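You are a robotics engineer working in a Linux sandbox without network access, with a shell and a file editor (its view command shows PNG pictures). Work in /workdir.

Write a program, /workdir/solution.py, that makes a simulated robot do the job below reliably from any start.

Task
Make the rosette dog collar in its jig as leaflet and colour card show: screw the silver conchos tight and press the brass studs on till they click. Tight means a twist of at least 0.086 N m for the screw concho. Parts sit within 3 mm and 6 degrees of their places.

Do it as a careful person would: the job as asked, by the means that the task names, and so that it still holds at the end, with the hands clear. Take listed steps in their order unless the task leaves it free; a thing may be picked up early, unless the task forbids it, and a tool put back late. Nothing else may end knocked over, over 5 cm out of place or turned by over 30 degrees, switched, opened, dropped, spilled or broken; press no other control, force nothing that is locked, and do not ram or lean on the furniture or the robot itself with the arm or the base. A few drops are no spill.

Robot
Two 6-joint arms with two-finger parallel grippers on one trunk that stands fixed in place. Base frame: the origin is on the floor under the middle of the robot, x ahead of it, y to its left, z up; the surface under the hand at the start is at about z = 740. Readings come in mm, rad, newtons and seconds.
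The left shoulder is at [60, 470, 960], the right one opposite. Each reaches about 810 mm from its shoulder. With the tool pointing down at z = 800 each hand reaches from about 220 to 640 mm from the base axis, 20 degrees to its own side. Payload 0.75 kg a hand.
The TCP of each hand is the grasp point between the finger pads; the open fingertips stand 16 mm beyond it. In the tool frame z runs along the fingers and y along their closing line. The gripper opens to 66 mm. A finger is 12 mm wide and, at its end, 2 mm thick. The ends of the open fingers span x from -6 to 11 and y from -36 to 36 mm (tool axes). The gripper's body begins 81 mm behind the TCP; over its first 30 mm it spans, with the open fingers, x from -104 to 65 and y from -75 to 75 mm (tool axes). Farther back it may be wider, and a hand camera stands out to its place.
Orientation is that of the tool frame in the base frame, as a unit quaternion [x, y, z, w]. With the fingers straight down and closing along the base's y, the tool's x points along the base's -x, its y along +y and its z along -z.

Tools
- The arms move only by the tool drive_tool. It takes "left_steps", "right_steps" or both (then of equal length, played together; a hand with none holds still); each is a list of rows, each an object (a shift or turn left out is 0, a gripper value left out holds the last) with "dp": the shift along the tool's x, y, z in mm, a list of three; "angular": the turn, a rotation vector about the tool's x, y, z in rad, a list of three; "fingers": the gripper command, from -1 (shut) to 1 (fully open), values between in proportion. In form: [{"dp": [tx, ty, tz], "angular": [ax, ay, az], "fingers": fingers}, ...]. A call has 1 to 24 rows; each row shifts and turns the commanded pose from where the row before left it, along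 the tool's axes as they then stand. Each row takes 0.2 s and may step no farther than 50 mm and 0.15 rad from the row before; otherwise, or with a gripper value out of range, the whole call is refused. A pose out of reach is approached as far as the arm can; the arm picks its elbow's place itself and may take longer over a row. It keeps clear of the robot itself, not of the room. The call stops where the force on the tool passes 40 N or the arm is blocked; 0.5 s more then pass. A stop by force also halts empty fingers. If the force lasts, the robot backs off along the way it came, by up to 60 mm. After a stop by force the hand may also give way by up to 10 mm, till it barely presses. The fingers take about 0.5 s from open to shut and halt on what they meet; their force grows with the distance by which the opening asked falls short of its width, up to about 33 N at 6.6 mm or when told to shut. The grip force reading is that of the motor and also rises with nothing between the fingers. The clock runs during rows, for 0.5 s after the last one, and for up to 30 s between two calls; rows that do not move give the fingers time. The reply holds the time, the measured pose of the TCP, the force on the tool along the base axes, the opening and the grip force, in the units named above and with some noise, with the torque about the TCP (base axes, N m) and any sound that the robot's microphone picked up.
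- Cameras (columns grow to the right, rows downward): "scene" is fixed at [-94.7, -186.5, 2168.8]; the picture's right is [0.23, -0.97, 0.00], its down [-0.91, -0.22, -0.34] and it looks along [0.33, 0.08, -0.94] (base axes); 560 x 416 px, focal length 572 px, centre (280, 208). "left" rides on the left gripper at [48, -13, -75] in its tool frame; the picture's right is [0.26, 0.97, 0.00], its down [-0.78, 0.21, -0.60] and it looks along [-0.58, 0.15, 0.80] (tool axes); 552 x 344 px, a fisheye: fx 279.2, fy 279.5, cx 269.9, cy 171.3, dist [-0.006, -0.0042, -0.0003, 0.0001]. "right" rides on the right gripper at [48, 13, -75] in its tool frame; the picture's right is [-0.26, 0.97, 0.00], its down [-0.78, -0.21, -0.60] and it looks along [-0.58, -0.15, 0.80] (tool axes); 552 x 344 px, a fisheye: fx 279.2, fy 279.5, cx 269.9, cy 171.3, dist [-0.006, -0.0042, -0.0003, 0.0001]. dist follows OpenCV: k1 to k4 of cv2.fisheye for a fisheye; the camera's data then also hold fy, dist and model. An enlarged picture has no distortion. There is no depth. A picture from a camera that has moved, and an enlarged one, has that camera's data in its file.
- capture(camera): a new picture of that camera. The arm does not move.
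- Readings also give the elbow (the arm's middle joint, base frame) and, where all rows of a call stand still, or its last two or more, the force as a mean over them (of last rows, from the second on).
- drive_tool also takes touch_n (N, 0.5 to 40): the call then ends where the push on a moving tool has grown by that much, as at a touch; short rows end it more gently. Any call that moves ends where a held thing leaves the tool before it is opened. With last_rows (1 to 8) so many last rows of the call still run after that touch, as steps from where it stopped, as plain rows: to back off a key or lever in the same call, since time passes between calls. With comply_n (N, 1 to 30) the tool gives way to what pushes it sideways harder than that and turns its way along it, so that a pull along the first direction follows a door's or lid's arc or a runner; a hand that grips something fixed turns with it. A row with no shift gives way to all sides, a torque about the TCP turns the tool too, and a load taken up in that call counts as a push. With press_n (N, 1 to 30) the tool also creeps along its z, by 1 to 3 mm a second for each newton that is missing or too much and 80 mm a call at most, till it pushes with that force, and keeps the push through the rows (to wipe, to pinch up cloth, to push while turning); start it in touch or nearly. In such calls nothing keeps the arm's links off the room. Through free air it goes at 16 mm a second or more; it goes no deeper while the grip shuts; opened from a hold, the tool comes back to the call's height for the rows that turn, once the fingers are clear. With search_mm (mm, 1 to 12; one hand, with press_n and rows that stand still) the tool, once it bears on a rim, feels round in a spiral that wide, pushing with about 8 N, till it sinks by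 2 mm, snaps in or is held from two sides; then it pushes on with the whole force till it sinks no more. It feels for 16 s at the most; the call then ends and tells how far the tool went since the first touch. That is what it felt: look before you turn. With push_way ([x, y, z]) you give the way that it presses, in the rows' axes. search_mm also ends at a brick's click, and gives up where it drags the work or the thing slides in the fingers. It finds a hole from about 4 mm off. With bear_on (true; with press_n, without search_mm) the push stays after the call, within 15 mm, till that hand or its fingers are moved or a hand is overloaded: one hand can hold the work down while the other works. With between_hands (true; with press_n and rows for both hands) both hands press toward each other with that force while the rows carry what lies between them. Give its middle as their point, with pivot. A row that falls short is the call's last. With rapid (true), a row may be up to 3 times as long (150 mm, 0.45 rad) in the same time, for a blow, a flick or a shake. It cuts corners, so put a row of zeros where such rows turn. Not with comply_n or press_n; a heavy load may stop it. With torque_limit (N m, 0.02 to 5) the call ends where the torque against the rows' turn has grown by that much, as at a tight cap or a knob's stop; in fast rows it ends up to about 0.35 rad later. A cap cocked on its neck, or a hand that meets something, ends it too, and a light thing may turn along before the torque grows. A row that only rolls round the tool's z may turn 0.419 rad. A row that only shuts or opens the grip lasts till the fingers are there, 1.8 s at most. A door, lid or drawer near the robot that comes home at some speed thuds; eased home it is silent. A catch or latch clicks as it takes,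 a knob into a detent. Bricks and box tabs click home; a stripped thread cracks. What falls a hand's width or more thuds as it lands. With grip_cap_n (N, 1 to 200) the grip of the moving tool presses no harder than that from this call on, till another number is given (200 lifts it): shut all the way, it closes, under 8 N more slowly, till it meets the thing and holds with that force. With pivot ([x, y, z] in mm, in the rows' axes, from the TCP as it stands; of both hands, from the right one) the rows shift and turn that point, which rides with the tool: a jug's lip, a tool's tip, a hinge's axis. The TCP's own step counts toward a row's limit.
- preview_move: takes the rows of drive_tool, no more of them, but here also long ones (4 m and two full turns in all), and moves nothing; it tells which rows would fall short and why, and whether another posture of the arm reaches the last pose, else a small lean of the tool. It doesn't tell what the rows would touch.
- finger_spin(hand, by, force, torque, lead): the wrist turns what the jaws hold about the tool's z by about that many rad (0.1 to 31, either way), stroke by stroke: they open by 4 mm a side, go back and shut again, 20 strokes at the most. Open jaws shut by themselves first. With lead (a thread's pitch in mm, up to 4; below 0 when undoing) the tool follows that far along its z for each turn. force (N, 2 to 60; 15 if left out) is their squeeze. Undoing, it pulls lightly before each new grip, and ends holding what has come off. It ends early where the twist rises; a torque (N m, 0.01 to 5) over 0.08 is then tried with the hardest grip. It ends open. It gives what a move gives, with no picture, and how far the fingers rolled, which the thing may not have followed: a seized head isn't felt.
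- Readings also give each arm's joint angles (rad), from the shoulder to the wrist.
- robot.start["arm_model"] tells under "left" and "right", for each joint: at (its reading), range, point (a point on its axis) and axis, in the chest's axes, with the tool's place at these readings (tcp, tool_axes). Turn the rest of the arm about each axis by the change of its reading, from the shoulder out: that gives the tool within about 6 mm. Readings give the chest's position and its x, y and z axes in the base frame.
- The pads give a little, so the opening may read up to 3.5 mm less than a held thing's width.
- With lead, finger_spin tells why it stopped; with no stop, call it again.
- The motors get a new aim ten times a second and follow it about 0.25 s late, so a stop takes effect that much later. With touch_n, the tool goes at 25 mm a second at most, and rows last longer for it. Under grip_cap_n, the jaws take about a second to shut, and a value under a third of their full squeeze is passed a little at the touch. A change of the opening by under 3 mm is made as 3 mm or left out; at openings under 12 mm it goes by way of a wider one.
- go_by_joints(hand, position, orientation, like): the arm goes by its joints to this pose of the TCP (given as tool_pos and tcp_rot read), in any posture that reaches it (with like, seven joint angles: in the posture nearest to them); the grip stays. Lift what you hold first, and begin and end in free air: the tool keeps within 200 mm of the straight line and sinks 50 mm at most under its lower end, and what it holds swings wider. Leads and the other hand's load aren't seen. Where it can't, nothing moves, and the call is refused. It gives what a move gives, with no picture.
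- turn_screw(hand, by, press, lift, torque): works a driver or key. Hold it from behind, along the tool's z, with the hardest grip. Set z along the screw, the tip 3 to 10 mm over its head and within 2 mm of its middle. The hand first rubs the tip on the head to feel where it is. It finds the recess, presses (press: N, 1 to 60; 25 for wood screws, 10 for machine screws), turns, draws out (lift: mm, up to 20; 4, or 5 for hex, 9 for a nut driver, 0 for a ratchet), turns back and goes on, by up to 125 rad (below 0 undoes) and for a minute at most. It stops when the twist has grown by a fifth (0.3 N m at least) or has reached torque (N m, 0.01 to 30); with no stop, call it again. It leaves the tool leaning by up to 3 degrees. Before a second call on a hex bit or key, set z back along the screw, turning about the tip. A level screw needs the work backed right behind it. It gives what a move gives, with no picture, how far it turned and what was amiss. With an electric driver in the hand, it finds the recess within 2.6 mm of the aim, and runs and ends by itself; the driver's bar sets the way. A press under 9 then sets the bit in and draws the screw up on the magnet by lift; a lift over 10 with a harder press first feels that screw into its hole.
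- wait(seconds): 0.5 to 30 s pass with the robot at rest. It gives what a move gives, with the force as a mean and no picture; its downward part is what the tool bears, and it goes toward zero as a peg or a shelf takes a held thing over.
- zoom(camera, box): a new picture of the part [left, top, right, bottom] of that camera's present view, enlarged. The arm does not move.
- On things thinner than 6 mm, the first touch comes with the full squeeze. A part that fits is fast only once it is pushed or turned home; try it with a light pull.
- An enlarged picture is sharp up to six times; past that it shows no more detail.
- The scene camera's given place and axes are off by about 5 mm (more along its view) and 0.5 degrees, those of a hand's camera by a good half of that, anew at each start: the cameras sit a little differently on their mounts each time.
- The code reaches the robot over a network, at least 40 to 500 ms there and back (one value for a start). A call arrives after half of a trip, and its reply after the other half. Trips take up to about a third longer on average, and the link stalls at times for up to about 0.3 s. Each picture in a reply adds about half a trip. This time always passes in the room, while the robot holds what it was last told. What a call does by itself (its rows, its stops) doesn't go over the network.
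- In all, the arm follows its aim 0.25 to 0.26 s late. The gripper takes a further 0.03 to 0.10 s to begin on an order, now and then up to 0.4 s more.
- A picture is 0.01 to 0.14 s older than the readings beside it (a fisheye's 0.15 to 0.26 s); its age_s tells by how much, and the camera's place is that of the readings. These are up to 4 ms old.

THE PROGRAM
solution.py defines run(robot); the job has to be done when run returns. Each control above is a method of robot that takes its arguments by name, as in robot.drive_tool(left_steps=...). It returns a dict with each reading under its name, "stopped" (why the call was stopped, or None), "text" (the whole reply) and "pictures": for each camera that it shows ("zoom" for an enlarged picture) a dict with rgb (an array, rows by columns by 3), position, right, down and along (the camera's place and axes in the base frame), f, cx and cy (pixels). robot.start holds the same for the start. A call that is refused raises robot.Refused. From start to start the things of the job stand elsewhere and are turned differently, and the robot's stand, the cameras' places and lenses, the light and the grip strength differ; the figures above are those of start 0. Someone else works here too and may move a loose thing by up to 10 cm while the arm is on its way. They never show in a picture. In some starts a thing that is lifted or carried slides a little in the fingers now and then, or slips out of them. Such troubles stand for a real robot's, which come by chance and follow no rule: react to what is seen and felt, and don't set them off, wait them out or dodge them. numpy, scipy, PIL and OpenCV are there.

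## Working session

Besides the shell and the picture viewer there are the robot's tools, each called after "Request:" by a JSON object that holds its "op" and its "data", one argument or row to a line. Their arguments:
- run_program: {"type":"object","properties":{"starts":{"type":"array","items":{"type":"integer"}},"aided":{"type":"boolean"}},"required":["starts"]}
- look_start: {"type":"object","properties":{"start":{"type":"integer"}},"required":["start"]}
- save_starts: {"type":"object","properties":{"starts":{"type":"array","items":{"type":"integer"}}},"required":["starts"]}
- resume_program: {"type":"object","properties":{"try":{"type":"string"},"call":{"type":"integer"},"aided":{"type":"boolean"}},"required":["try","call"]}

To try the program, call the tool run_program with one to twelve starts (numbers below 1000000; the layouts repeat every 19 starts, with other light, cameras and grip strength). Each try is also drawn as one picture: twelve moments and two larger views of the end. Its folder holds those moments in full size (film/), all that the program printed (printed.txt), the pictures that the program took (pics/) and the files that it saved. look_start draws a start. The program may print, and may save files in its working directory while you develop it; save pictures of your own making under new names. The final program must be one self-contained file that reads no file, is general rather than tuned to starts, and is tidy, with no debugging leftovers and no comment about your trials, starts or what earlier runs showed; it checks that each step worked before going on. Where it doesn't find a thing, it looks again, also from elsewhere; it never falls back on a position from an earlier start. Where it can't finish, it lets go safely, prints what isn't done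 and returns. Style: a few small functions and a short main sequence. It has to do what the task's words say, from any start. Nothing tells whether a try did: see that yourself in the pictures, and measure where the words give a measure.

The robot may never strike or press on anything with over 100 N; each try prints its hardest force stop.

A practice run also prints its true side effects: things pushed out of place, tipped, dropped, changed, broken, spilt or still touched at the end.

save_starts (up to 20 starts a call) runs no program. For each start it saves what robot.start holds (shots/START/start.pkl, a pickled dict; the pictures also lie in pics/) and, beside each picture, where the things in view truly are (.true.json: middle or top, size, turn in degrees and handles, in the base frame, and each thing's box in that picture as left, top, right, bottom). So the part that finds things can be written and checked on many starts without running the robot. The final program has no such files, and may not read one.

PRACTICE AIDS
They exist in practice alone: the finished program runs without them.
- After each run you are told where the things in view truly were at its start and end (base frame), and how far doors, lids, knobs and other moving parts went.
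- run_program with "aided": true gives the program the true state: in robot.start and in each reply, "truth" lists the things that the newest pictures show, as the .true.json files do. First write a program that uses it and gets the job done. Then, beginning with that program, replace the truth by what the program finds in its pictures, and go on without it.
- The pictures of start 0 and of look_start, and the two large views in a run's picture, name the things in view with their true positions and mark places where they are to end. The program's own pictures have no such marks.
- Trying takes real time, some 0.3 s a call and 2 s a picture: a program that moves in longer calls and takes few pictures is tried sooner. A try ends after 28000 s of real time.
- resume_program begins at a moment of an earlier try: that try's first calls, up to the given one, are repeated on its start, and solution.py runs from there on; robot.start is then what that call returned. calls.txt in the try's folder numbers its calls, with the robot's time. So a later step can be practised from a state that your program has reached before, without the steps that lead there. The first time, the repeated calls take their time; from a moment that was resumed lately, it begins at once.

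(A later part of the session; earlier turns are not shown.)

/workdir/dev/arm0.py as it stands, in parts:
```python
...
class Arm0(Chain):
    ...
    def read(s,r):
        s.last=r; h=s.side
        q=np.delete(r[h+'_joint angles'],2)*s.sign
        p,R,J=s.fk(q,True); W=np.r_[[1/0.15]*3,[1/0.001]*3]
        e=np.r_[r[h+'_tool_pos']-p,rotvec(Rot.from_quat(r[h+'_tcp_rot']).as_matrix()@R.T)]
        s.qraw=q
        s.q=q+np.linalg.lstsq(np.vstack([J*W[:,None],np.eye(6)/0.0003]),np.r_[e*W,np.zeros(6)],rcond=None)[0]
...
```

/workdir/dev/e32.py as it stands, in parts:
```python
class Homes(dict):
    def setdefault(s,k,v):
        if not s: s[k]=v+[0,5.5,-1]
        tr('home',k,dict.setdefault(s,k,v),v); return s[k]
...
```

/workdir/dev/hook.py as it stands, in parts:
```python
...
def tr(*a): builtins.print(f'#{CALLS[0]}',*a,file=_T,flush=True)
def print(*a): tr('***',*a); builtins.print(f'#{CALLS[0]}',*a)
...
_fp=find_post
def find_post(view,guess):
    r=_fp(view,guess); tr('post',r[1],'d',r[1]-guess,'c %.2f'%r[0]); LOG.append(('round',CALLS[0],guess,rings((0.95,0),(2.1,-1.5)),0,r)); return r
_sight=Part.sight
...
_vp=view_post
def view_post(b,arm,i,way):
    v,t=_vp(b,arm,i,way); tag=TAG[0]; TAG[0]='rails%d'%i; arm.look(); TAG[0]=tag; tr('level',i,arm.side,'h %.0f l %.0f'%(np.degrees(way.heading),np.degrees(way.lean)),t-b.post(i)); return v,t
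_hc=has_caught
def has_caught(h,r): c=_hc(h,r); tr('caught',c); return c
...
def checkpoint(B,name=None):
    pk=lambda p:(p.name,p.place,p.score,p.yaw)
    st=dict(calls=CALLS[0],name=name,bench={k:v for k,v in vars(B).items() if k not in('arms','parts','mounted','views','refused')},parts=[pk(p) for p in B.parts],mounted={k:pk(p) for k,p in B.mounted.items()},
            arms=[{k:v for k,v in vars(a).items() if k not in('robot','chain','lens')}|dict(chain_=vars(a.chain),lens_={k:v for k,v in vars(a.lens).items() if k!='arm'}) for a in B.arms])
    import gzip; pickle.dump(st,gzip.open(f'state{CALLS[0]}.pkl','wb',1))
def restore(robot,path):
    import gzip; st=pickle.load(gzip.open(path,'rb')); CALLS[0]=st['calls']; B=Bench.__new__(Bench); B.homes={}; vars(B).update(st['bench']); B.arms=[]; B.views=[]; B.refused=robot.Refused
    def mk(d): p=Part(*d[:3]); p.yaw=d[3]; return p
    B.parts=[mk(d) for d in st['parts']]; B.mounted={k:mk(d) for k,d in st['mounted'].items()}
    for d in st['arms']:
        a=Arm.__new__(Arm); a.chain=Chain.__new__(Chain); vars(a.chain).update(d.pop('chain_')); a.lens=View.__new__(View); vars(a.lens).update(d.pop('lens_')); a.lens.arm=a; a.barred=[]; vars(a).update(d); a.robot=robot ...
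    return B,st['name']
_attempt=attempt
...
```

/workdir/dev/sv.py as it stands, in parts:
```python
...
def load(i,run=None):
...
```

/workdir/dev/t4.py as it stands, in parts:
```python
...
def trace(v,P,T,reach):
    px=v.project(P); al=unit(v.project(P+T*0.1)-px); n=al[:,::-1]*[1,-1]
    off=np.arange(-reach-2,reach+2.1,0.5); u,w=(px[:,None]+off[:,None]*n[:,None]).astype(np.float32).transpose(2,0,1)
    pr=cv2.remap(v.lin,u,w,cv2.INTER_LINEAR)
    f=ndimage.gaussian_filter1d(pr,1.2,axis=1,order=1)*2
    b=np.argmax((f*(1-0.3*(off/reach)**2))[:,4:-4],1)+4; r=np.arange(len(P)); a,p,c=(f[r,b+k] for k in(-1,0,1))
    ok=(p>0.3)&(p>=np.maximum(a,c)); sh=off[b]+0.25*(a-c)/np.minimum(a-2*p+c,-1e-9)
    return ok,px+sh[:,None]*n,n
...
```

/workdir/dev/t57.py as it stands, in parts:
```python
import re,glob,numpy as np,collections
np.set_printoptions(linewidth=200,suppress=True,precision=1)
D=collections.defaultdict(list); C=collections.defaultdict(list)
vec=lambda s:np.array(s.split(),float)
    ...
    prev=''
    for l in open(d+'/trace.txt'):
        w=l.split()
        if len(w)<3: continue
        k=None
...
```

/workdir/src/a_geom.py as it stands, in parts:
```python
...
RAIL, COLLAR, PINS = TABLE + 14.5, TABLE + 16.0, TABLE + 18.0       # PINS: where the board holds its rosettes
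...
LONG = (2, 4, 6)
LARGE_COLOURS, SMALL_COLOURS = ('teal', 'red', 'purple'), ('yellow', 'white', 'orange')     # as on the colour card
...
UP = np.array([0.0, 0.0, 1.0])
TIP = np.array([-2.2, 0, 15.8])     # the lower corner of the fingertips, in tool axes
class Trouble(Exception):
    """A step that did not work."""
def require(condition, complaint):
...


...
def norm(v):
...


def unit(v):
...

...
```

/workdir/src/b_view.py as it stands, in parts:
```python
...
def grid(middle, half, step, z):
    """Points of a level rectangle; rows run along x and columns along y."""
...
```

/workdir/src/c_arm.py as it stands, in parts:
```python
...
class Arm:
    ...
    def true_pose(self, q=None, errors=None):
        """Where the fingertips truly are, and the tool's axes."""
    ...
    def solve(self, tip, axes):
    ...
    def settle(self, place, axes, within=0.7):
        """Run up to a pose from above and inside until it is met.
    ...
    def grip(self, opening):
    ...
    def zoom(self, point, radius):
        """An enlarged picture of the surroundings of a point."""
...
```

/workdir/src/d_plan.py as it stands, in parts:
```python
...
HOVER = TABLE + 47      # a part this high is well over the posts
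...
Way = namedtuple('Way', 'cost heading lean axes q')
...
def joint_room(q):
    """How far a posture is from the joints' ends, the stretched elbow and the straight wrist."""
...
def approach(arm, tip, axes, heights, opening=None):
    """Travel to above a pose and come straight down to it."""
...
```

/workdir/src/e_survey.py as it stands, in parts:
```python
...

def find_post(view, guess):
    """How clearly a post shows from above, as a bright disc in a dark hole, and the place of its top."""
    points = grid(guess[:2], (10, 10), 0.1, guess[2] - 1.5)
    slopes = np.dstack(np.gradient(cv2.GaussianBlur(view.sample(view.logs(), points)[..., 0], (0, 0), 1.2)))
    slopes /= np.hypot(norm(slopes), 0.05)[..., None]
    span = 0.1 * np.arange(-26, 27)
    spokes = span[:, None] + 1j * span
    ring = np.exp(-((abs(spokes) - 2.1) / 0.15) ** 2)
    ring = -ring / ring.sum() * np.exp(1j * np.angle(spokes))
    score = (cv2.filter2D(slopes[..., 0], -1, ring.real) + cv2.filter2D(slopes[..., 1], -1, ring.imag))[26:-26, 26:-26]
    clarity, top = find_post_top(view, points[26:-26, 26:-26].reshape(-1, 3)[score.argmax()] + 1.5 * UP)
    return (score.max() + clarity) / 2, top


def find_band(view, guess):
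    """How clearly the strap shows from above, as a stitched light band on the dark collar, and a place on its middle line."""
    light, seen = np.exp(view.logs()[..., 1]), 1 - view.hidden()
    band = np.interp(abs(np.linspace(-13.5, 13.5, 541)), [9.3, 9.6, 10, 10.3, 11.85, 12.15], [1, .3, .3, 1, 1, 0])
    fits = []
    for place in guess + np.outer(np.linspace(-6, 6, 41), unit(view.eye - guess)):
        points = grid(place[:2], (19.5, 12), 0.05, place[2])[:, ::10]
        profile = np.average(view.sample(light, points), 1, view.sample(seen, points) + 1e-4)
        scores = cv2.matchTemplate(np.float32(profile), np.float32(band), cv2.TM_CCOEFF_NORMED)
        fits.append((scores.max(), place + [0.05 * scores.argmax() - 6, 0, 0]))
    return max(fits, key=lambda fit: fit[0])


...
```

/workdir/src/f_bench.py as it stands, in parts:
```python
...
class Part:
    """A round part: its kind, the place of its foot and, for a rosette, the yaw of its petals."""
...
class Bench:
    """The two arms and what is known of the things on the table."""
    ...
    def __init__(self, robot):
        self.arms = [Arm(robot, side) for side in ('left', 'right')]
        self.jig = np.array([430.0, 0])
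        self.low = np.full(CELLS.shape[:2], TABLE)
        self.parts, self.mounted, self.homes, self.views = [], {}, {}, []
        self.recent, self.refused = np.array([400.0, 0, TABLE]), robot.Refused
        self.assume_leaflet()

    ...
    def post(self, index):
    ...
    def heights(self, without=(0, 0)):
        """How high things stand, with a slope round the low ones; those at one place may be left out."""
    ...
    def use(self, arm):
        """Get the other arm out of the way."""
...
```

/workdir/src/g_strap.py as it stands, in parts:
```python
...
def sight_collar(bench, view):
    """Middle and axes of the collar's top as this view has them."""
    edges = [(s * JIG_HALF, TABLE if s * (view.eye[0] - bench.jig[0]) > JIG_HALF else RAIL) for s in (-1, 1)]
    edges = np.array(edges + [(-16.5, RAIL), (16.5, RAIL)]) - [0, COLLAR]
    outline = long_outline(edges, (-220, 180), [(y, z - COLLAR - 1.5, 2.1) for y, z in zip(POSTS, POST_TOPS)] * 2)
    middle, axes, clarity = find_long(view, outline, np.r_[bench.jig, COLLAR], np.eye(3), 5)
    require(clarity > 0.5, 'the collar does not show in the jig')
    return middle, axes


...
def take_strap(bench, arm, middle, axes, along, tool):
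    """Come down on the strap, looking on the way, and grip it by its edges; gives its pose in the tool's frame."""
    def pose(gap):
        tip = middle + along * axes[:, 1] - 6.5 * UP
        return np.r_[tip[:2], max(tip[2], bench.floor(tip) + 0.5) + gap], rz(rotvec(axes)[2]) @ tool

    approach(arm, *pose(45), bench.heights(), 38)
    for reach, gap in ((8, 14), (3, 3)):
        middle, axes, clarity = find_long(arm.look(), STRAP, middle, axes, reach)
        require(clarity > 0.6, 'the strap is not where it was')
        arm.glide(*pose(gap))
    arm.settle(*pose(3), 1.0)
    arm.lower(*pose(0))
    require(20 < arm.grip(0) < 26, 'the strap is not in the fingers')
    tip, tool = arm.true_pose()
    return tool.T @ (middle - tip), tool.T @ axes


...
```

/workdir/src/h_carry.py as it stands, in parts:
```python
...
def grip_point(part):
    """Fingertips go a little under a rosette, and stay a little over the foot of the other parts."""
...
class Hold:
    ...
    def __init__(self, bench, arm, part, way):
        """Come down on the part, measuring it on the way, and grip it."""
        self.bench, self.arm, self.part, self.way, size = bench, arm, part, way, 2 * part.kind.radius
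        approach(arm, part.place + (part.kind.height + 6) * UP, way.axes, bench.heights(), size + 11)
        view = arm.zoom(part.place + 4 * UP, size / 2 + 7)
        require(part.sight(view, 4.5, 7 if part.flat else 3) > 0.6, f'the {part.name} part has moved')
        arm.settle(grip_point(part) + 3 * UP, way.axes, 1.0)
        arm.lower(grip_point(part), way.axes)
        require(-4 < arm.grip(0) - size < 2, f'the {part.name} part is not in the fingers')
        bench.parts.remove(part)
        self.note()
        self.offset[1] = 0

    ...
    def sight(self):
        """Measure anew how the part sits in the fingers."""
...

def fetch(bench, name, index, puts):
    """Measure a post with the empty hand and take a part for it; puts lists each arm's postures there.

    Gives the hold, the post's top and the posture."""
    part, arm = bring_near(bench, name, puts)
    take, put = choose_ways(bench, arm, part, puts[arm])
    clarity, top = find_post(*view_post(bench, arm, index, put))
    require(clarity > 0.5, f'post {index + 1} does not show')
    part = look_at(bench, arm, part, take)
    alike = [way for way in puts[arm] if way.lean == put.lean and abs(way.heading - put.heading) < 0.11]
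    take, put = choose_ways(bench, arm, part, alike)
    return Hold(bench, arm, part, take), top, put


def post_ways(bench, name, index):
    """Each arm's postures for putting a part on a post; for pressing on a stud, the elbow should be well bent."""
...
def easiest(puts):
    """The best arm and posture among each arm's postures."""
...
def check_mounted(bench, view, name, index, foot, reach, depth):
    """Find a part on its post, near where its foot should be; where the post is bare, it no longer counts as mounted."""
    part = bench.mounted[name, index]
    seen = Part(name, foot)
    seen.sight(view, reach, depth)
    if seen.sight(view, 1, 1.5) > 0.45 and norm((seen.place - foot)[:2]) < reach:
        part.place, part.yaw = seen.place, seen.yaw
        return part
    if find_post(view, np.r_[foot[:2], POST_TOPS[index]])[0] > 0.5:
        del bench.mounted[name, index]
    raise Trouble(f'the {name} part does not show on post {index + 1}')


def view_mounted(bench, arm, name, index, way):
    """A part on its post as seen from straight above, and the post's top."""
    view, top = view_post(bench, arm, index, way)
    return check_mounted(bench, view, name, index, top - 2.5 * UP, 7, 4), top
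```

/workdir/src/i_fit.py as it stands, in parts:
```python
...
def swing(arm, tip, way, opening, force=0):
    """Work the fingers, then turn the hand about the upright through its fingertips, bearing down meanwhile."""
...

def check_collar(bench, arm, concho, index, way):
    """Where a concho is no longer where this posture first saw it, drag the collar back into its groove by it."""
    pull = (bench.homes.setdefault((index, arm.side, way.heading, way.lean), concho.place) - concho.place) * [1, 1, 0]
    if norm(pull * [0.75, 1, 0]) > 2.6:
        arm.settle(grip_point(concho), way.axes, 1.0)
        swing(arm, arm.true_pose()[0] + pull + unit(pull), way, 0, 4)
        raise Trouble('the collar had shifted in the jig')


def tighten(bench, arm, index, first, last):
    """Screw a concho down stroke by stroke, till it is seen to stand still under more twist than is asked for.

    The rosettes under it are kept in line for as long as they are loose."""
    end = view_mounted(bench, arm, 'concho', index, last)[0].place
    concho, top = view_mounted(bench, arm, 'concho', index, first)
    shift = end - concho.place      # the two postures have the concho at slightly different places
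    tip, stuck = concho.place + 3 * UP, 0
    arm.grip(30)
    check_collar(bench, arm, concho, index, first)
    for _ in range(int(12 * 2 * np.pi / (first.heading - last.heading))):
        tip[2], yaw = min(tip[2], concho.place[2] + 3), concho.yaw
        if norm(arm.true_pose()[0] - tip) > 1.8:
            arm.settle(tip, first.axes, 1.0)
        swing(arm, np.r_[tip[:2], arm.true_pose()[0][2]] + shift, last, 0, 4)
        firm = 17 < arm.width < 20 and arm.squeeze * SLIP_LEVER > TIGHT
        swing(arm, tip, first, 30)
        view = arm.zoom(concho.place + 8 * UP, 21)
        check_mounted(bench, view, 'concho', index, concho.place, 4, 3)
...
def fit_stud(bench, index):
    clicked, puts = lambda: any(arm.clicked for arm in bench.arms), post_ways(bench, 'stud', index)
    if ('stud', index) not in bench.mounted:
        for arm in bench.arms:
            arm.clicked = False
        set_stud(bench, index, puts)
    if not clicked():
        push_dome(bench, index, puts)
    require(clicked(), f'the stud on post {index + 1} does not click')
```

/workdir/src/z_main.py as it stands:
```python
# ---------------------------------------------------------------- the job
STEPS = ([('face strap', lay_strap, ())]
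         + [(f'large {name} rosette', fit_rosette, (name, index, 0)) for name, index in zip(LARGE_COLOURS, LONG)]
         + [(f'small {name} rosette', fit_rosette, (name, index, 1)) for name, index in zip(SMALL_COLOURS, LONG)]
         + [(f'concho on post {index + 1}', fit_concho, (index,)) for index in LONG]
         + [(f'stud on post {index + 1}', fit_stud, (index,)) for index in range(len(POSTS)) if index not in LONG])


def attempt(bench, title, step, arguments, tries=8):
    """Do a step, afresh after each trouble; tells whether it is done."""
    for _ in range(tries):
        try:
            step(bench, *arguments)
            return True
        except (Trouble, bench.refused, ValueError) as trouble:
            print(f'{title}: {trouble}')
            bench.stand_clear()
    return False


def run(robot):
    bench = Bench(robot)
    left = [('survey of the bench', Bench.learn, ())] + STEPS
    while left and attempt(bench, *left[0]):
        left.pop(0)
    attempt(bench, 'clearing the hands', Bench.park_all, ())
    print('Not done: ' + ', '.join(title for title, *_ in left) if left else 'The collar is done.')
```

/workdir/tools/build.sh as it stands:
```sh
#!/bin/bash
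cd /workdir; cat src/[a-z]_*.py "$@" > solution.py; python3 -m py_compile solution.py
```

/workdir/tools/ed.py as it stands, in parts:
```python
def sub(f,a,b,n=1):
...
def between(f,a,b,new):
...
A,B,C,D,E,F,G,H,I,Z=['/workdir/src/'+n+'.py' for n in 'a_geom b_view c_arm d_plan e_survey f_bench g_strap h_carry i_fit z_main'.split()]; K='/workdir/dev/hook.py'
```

```bash
cd /workdir; python3 - <<'E'
import glob,re,collections
c=collections.Counter(); n=0; dome=0
for d in sorted(glob.glob('runs/04[569]_*')+glob.glob('runs/052_*')):
    t=open(d+'/trace.txt').read()
    for blk in t.split('=====')[1:]:
        if not blk.startswith(' stud'): continue
        n+=1
        L=blk.splitlines()
        bears=[l for l in L if ' bear ' in l]
        seq=' '.join(('S' if 'snap' in l else l.split()[2] if ' bear ' in l else 'R' if 'RUB' in l else 'T' if 'thread end' in l else '*') for l in L if 'snap' in l or ' bear ' in l or 'RUB' in l or '***' in l or 'thread end' in l)
        c[seq]+=1
print(n)
for k,v in c.most_common(): print(v,k)
E
```

```text
186
78 T 6 S 10
61 T 6 10 S 14
11 T 6 10 14 6 10 S 14
4 T 6 10 14 S 18
3 T 6 10 14 6 S 10
3 R T 6 10 S 14
3 R R T 6 10 S 14
2 T 6 10 14 S *
2 R R T * T 6 S 10
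2 T S 6
1 R T S 6
1 * * T 6 S 10
1 R T 6 S 10
1 R R T * R T 6 S 10
1 T 6 10 14 S
1 R R T * R R T * R R T * R R T * T 6 S 10
1 R R T 6 10 14 6 S 10
1 R R T 6 S 10
1 T 6 10 14 6 10 14 18 S
1 R R T 6 10 14 18 6 S 10
1 T 6 10 14 6 10 * 6 S 10
1 R T 6 10 6 S 10
1 T 6 10 14 18 6 S 10
1 T 6 10 14 6 10 * S 6
1 R R T * T 6 10 S 14
1 T 6 10 6 10 S 14
1 T 6 10 14 6 10 14 * 6 10 * 6 10 S 14
```

```bash
cd /workdir; python3 dev/t57.py; python3 - <<'E'
import re,glob,numpy as np
out=[]
for d in sorted(glob.glob('/workdir/runs/04[569]_*')+glob.glob('/workdir/runs/052_*')):
    tag=''
    for l in open(d+'/trace.txt'):
        if '=====' in l: tag=l.split('=====')[1].split(' t ')[0]
        if ' level ' in l:
            v=np.array(re.findall(r'\[(.*?)\]',l)[0].split(),float)
            out.append((v,d[-11:],tag,l.strip()))
V=np.array([o[0] for o in out]); print(len(V),np.percentile(V[:,2],[0,.5,2,10,50,90,98,99.5,100]))
for o in out:
    if abs(o[0][2])>4.9 or abs(o[0][0])>5: print(o[1:])
E
```

```text
long jig 37 max 6.8(052_start88#63) -4.4(045_start50#57) 3.7(046_start44#57) sd [2.2 1.6 1.4] c [0.57, 0.6, 0.66, 0.73]
long strap 219 max 3.8(052_start73#62) -7.5(052_start88#67) -3.8(046_start69#62) sd [0.8 1.  0.9] c [0.29, 0.65, 0.7, 0.84]
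sight rosette fish 463 max -2.3(052_start74#354) -2.3(045_start50#229) -19.6(049_start55#339) sd [0.7 0.7 7.3] c [0.7, 0.72, 0.77, 0.87]
level 746 max 7.2(046_start69#270) -5.8(049_start57#469) -6.0(052_start71#1502) sd [1.6 1.5 1.4] c 
post 510 max -4.3(049_start58#458) 6.1(045_start52#812) 0.0(045_start39#96) sd [0.6 1.5 0. ] c [0.22, 0.6, 0.67, 0.8]
sight rosette zoom 1290 max 7.2(046_start69#269) -5.8(049_start57#468) 10.8(049_start57#239) sd [1.  1.3 2.1] c [0.11, 0.38, 0.51, 0.88]
sight concho fish 218 max -1.3(045_start39#667) 1.0(046_start54#318) 0.1(045_start51#474) sd [0.4 0.3 0.1] c [0.42, 0.48, 0.58, 0.68]
sight concho zoom 11686 max 4.0(045_start52#812) -7.3(049_start58#458) -5.5(049_start55#416) sd [0.3 0.3 0.5] c [0.49, 0.64, 0.76, 0.9]
sight stud fish 393 max 1.4(046_start48#1408) -0.9(049_start56#1135) -0.1(045_start39#823) sd [0.4 0.3 0.1] c [0.77, 0.85, 0.89, 0.94]
sight stud zoom 446 max -4.9(046_start41#1108) -3.6(046_start54#1010) -4.6(046_start41#1192) sd [0.8 0.7 1.3] c [0.0, 0.39, 0.44, 0.92]
746 [-6.      -5.44125 -4.751   -3.3     -1.525    0.3      1.796    2.744
  3.06   ]
('045_start50', ' small orange rosette', '#263 level 6 left h -36 l 42 [ 5.6  -3.59 -1.42]')
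('046_start41', ' stud on post 9', '#1187 level 8 right h 96 l 35 [ 0.72 -0.03 -5.4 ]')
('046_start54', ' concho on post 3', '#351 level 2 left h 51 l 35 [ 5.72 -4.05  1.6 ]')
('046_start54', ' stud on post 1', '#805 level 0 left h 42 l 35 [5.1 0.  0.3]')
('046_start69', ' large red rosette', '#134 level 4 left h -18 l 35 [ 5.08  0.03 -3.9 ]')
('046_start69', ' large purple rosette', '#166 level 6 left h -36 l 42 [ 6.09 -0.89 -5.62]')
('046_start69', ' small yellow rosette', '#201 level 2 left h 3 l 35 [ 5.11 -0.11 -3.17]')
('046_start69', ' small white rosette', '#235 level 4 left h -12 l 42 [ 6.36 -1.15 -4.76]')
('046_start69', ' small orange rosette', '#270 level 6 left h -36 l 42 [ 7.15 -2.1  -4.93]')
('046_start69', ' concho on post 3', '#336 level 2 left h -93 l 35 [ 5.65 -1.55 -4.59]')
('049_start57', ' concho on post 3', '#469 level 2 left h 21 l 35 [ 5.39 -5.82 -1.65]')
('052_start71', ' stud on post 9', '#1502 level 8 right h 87 l 35 [-2.04  0.05 -6.  ]')
('052_start74', ' concho on post 5', '#713 level 4 right h -33 l 35 [-2.54 -3.27 -5.58]')
('052_start74', ' concho on post 7', '#1043 level 6 right h -60 l 35 [-3.21 -2.13 -5.55]')
('052_start74', ' stud on post 6', '#1432 level 5 right h -42 l 35 [-2.82 -0.11 -5.1 ]')
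('052_start88', ' large teal rosette', '#105 level 2 left h 6 l 35 [ 5.6   0.01 -2.4 ]')
```

```bash
cd /workdir; python3 - <<'E'
import pickle,glob,numpy as np
np.set_printoptions(precision=1,suppress=True,linewidth=200)
for d in sorted(glob.glob('runs/02[3-9]_*')+glob.glob('runs/03*')+glob.glob('runs/04[0-4]*')):
    try: L=pickle.load(open(d+'/log.pkl','rb'))
    except Exception as e: continue
    seq=[];last=None
    for l in L:
        if l[0]=='pic' and l[2].get('truth'):
            for t in l[2]['truth']:
                if 'collar' in t['name'] and 'jig' not in t['name']:
                    c=(l[2]['tag'],tuple(t['centre']))
                    if c!=last: seq.append(c); last=c
    if seq:
        tags={}
        for tag,c in seq: tags[tag]=c
        c0=np.array(seq[0][1]); print(d,c0,[(t[:14],(np.array(c)-c0).round(1).tolist()) for t,c in tags.items()][:9])
E
```

```text
runs/023_start11 [487.  12. 763.] [('survey', [0.0, 0.0, 0.0]), ('strap', [0.0, -1.0, 0.0])]
runs/023_start13 [487.  62. 763.] [('survey', [0.0, 0.0, 0.0]), ('strap', [0.0, -1.0, 0.0])]
runs/023_start4 [437.  62. 763.] [('survey', [0.0, 0.0, 0.0])]
runs/025_start11 [487.  11. 763.] [('post', [0.0, 0.0, 0.0])]
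runs/026_start11 [487.  12. 763.] [('survey', [0.0, 0.0, 0.0]), ('strap', [0.0, -1.0, 0.0]), ('teal', [0.0, 0.0, 0.0]), ('red', [1.0, 0.0, 0.0])]
runs/027_start11 [487.  12. 763.] [('survey', [0.0, 0.0, 0.0]), ('strap', [0.0, 0.0, 0.0]), ('teal', [0.0, 0.0, 0.0])]
runs/037_start11 [487.  12. 763.] [('survey of the ', [0.0, 0.0, 0.0]), ('face strap', [0.0, 0.0, 0.0]), ('large teal ros', [0.0, 0.0, 0.0]), ('large purple r', [0.0, 0.0, 0.0]), ('small yellow r', [0.0, 0.0, 0.0]), ('small white ro', [1.0, 0.0, 0.0]), ('small orange r', [1.0, 0.0, 0.0]), ('concho on post', [0.0, 0.0, 0.0]), ('concho on post', [0.0, 0.0, 0.0])]
runs/037_start21 [587.  12. 763.] [('large red rose', [0.0, 0.0, 0.0])]
runs/043_start0 [537. -38. 763.] [('survey of the ', [0.0, 0.0, 0.0]), ('face strap', [0.0, -1.0, 0.0]), ('large teal ros', [0.0, -1.0, 0.0]), ('large red rose', [0.0, -1.0, 0.0]), ('large purple r', [0.0, -1.0, 0.0]), ('small yellow r', [0.0, -1.0, 0.0]), ('small white ro', [0.0, -1.0, 0.0]), ('small orange r', [1.0, -1.0, 0.0]), ('concho on post', [0.0, -1.0, 0.0])]
runs/043_start11 [487.  12. 763.] [('survey of the ', [0.0, 0.0, 0.0]), ('face strap', [0.0, 0.0, 0.0]), ('large purple r', [0.0, -1.0, 0.0]), ('small yellow r', [0.0, -1.0, 0.0]), ('small white ro', [0.0, -1.0, 0.0]), ('small orange r', [0.0, -1.0, 0.0]), ('concho on post', [0.0, 0.0, 0.0]), ('concho on post', [0.0, -1.0, 0.0]), ('concho on post', [-1.0, -1.0, 0.0])]
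runs/043_start21 [587.  12. 763.] [('large purple r', [-1.0, -1.0, 0.0]), ('small yellow r', [-1.0, -1.0, 0.0]), ('small white ro', [0.0, -1.0, 0.0]), ('small orange r', [0.0, 0.0, 0.0])]
runs/043_start4 [437.  62. 763.] [('survey of the ', [0.0, 0.0, 0.0]), ('stud on post 1', [0.0, -1.0, 0.0]), ('stud on post 2', [0.0, -1.0, 0.0]), ('stud on post 4', [0.0, -1.0, 0.0]), ('stud on post 6', [0.0, -1.0, 0.0]), ('stud on post 8', [0.0, 0.0, 0.0]), ('stud on post 9', [0.0, 0.0, 0.0])]
```

```bash
cd /workdir; cat tools/ed.py; cat > /tmp/p1.py <<'E'
exec(open('/workdir/tools/ed.py').read())
# wider searches
sub(E,"""def find_post(view, guess):
    \"\"\"How clearly a post shows from above, as a bright disc in a dark hole, and the place of its top.\"\"\"
    points = grid(guess[:2], (10, 10), 0.1, guess[2] - 1.5)""",
"""def find_post(view, guess, reach):
    \"\"\"How clearly a post shows from above, as a bright disc on a dark ground, and the place of its top.\"\"\"
    points = grid(guess[:2], np.add(reach, 2.6), 0.1, guess[2] - 1.5)""")
sub(E,"np.linspace(-6, 6, 41)","np.linspace(-7.5, 7.5, 51)")
sub(E,"grid(place[:2], (19.5, 12), 0.05","grid(place[:2], (25.5, 12), 0.05")
sub(E,"0.05 * scores.argmax() - 6,","0.05 * scores.argmax() - 12,")
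sub(G,"np.eye(3), 5)","np.eye(3), 8)")
sub(G,"((8, 14), (3, 3))","((11, 14), (3, 3))")
sub(H,"part.sight(view, 4.5, 7 if part.flat else 3)","part.sight(view, 4.5, 7 if part.flat else 5)")
between(H,"def view_post(","def fetch(",'''def look_down(bench, arm, index, way):
    """An enlarged picture from straight above a post."""
    top = bench.post(index)
    aside = way.axes @ (arm.lens.mount + arm.camera_shift - TIP) * [1, 1, 0]
    tips = [np.r_[(top - share * aside)[:2], HOVER + 6] for share in (1, 0.6, 0.2)]
    bench.use(arm)
    approach(arm, max(tips, key=lambda tip: min(joint_room(arm.solve(tip, way.axes)), 0)), way.axes, bench.heights(), 52)
    return arm.zoom(top, 26)


def require_seen(arm, condition, complaint):
    """Where a thing does not show, the next look is taken from another posture."""
    arm.barred += [arm.q] * (not condition)
    require(condition, complaint)


def view_post(bench, arm, index, way):
    """A picture from above a post, and the post's top as far as the leather round it tells it."""
    view, top = look_down(bench, arm, index, way), bench.post(index)
    foot = np.r_[top[:2], COLLAR + 4]
    if any((name, index) in bench.mounted for name in LARGE_COLOURS):
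        rosette = Part(LARGE_COLOURS[LONG.index(index)], foot)
        shows, place = rosette.sight(view, 11, 5) > 0.25, rosette.place
    else:
        clarity, place = find_band(view, foot)
        shows = clarity > 0.7
    require_seen(arm, shows, f'the leather does not show at post {index + 1}')
    return view, top + place - foot


''')
sub(H,"""find_post(*view_post(bench, arm, index, put))
    require(clarity > 0.5, f'post""","""find_post(*view_post(bench, arm, index, put), (6, 11))
    require_seen(arm, clarity > 0.5, f'post""")
sub(H,"POST_TOPS[index]])[0] > 0.5","POST_TOPS[index]], (reach + 2, reach + 2))[0] > 0.5")
sub(H,"top - 2.5 * UP, 7, 4), top","top - 2.5 * UP, 10 if name == 'stud' else 7, 4), top")
# the collar's seat
between(I,"def check_collar(","def tighten(",'''def check_collar(arm, concho, home, way, play):
    """Where a concho is no longer where this posture saw it before, drag the collar back into its groove by it."""
    pull = (home - concho.place) * [1, 1, 0]
    if norm(pull * [0.75, 1, 0]) > play:
        arm.grip(30)
        arm.settle(grip_point(concho), way.axes, 1.0)
        swing(arm, arm.true_pose()[0] + pull + unit(pull), way, 0, 4)
        raise Trouble('the collar had shifted in the jig')


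''')
sub(I,"""    arm.grip(30)
    check_collar(bench, arm, concho, index, first)
""","""    check_collar(arm, concho, bench.homes.setdefault((index, arm.side, first.heading, first.lean), concho.place), first, 2.6)
    arm.grip(30)
""")
open(I,'a').write('''

# ---------------------------------------------------------------- the collar in its groove
def mark_collar(bench):
    """Note where two of the posts stand while the collar lies undisturbed."""
    for index in (LONG[0], LONG[-1]):
        arm, way = easiest(post_ways(bench, 'concho', index))
        clarity, top = find_post(look_down(bench, arm, index, way), bench.post(index), (11, 11))
        require_seen(arm, clarity > 0.5, f'post {index + 1} does not show')
        bench.marks[index] = (arm, way, top)


def seat_collar(bench):
    """See that the finished collar lies where it lay at first."""
    for index, (arm, way, top) in bench.marks.items():
        check_collar(arm, view_mounted(bench, arm, 'concho', index, way)[0], top, way, 1.7)
''')
sub(F,"self.parts, self.mounted, self.homes, self.views = [], {}, {}, []","self.parts, self.views, self.mounted, self.homes, self.marks = [], [], {}, {}, {}")
sub(Z,"STEPS = ([('face strap', lay_strap, ())]","STEPS = ([('survey of the bench', Bench.learn, ()), ('look at the collar', mark_collar, ()), ('face strap', lay_strap, ())]")
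sub(Z,"if index not in LONG])","if index not in LONG]\n         + [('check of the collar in its jig', seat_collar, ())])")
sub(Z,"left = [('survey of the bench', Bench.learn, ())] + STEPS","left = list(STEPS)")
sub(Z,"""    for _ in range(tries):""","""    for arm in bench.arms:
        arm.barred = []
    for _ in range(tries):""")
# hook
sub(K,"def find_post(view,guess):\n    r=_fp(view,guess);","def find_post(view,guess,reach):\n    r=_fp(view,guess,reach);")
sub(K,"_hc=has_caught","_cc=check_collar\ndef check_collar(a,c,h,w,p): tr('COLLAR off by',c.place-h,p); _cc(a,c,h,w,p)\n_hc=has_caught")
sub(K,"if k not in('arms','parts','mounted','views','refused')},","if k not in('arms','parts','mounted','views','refused','marks')},marks={k:(B.arms.index(a),tuple(w),t) for k,(a,w,t) in B.marks.items()},")
sub(K,"    return B,st['name']","    B.marks={k:(B.arms[a],Way(*w),t) for k,(a,w,t) in st.get('marks',{}).items()}\n    return B,st['name']")
E
python3 /tmp/p1.py && tools/build.sh dev/hook.py && python3 tools/lint.py | grep -v "unused local"; cat dev/load.py
```

```text
def sub(f,a,b,n=1):
    s=open(f).read(); assert s.count(a)>=1,(f,a); assert n==0 or s.count(a)==n,(f,a,s.count(a)); open(f,'w').write(s.replace(a,b))
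def between(f,a,b,new):
    s=open(f).read(); i=s.index(a); j=s.index(b,i) if b else len(s); open(f,'w').write(s[:i]+new+s[j:])
A,B,C,D,E,F,G,H,I,Z=['/workdir/src/'+n+'.py' for n in 'a_geom b_view c_arm d_plan e_survey f_bench g_strap h_carry i_fit z_main'.split()]; K='/workdir/dev/hook.py'
unused globals {'fit_rosette', 'fit_stud', 'fit_concho'}
lines 1603 long 3
import sys,pickle,glob,numpy as np
np.set_printoptions(linewidth=200,suppress=True,precision=2)
for f in sorted(glob.glob('/workdir/src/[a-y]_*.py')): exec(compile(open(f).read(),f,'exec'))
from PIL import Image
def show(tiles,cols,name='/tmp/m.png',scale=1):
    h=max(t.shape[0] for t in tiles); w=max(t.shape[1] for t in tiles); rows=-(-len(tiles)//cols)
    M=np.zeros((h*rows,w*cols,3),np.uint8)
    for i,t in enumerate(tiles):
        if t.ndim==2: t=np.dstack([t]*3)
        M[i//cols*h:i//cols*h+t.shape[0],i%cols*w:i%cols*w+t.shape[1]]=np.clip(t,0,255)
    if scale!=1: M=cv2.resize(M,None,fx=scale,fy=scale,interpolation=cv2.INTER_AREA)
    Image.fromarray(M).save(name)
```

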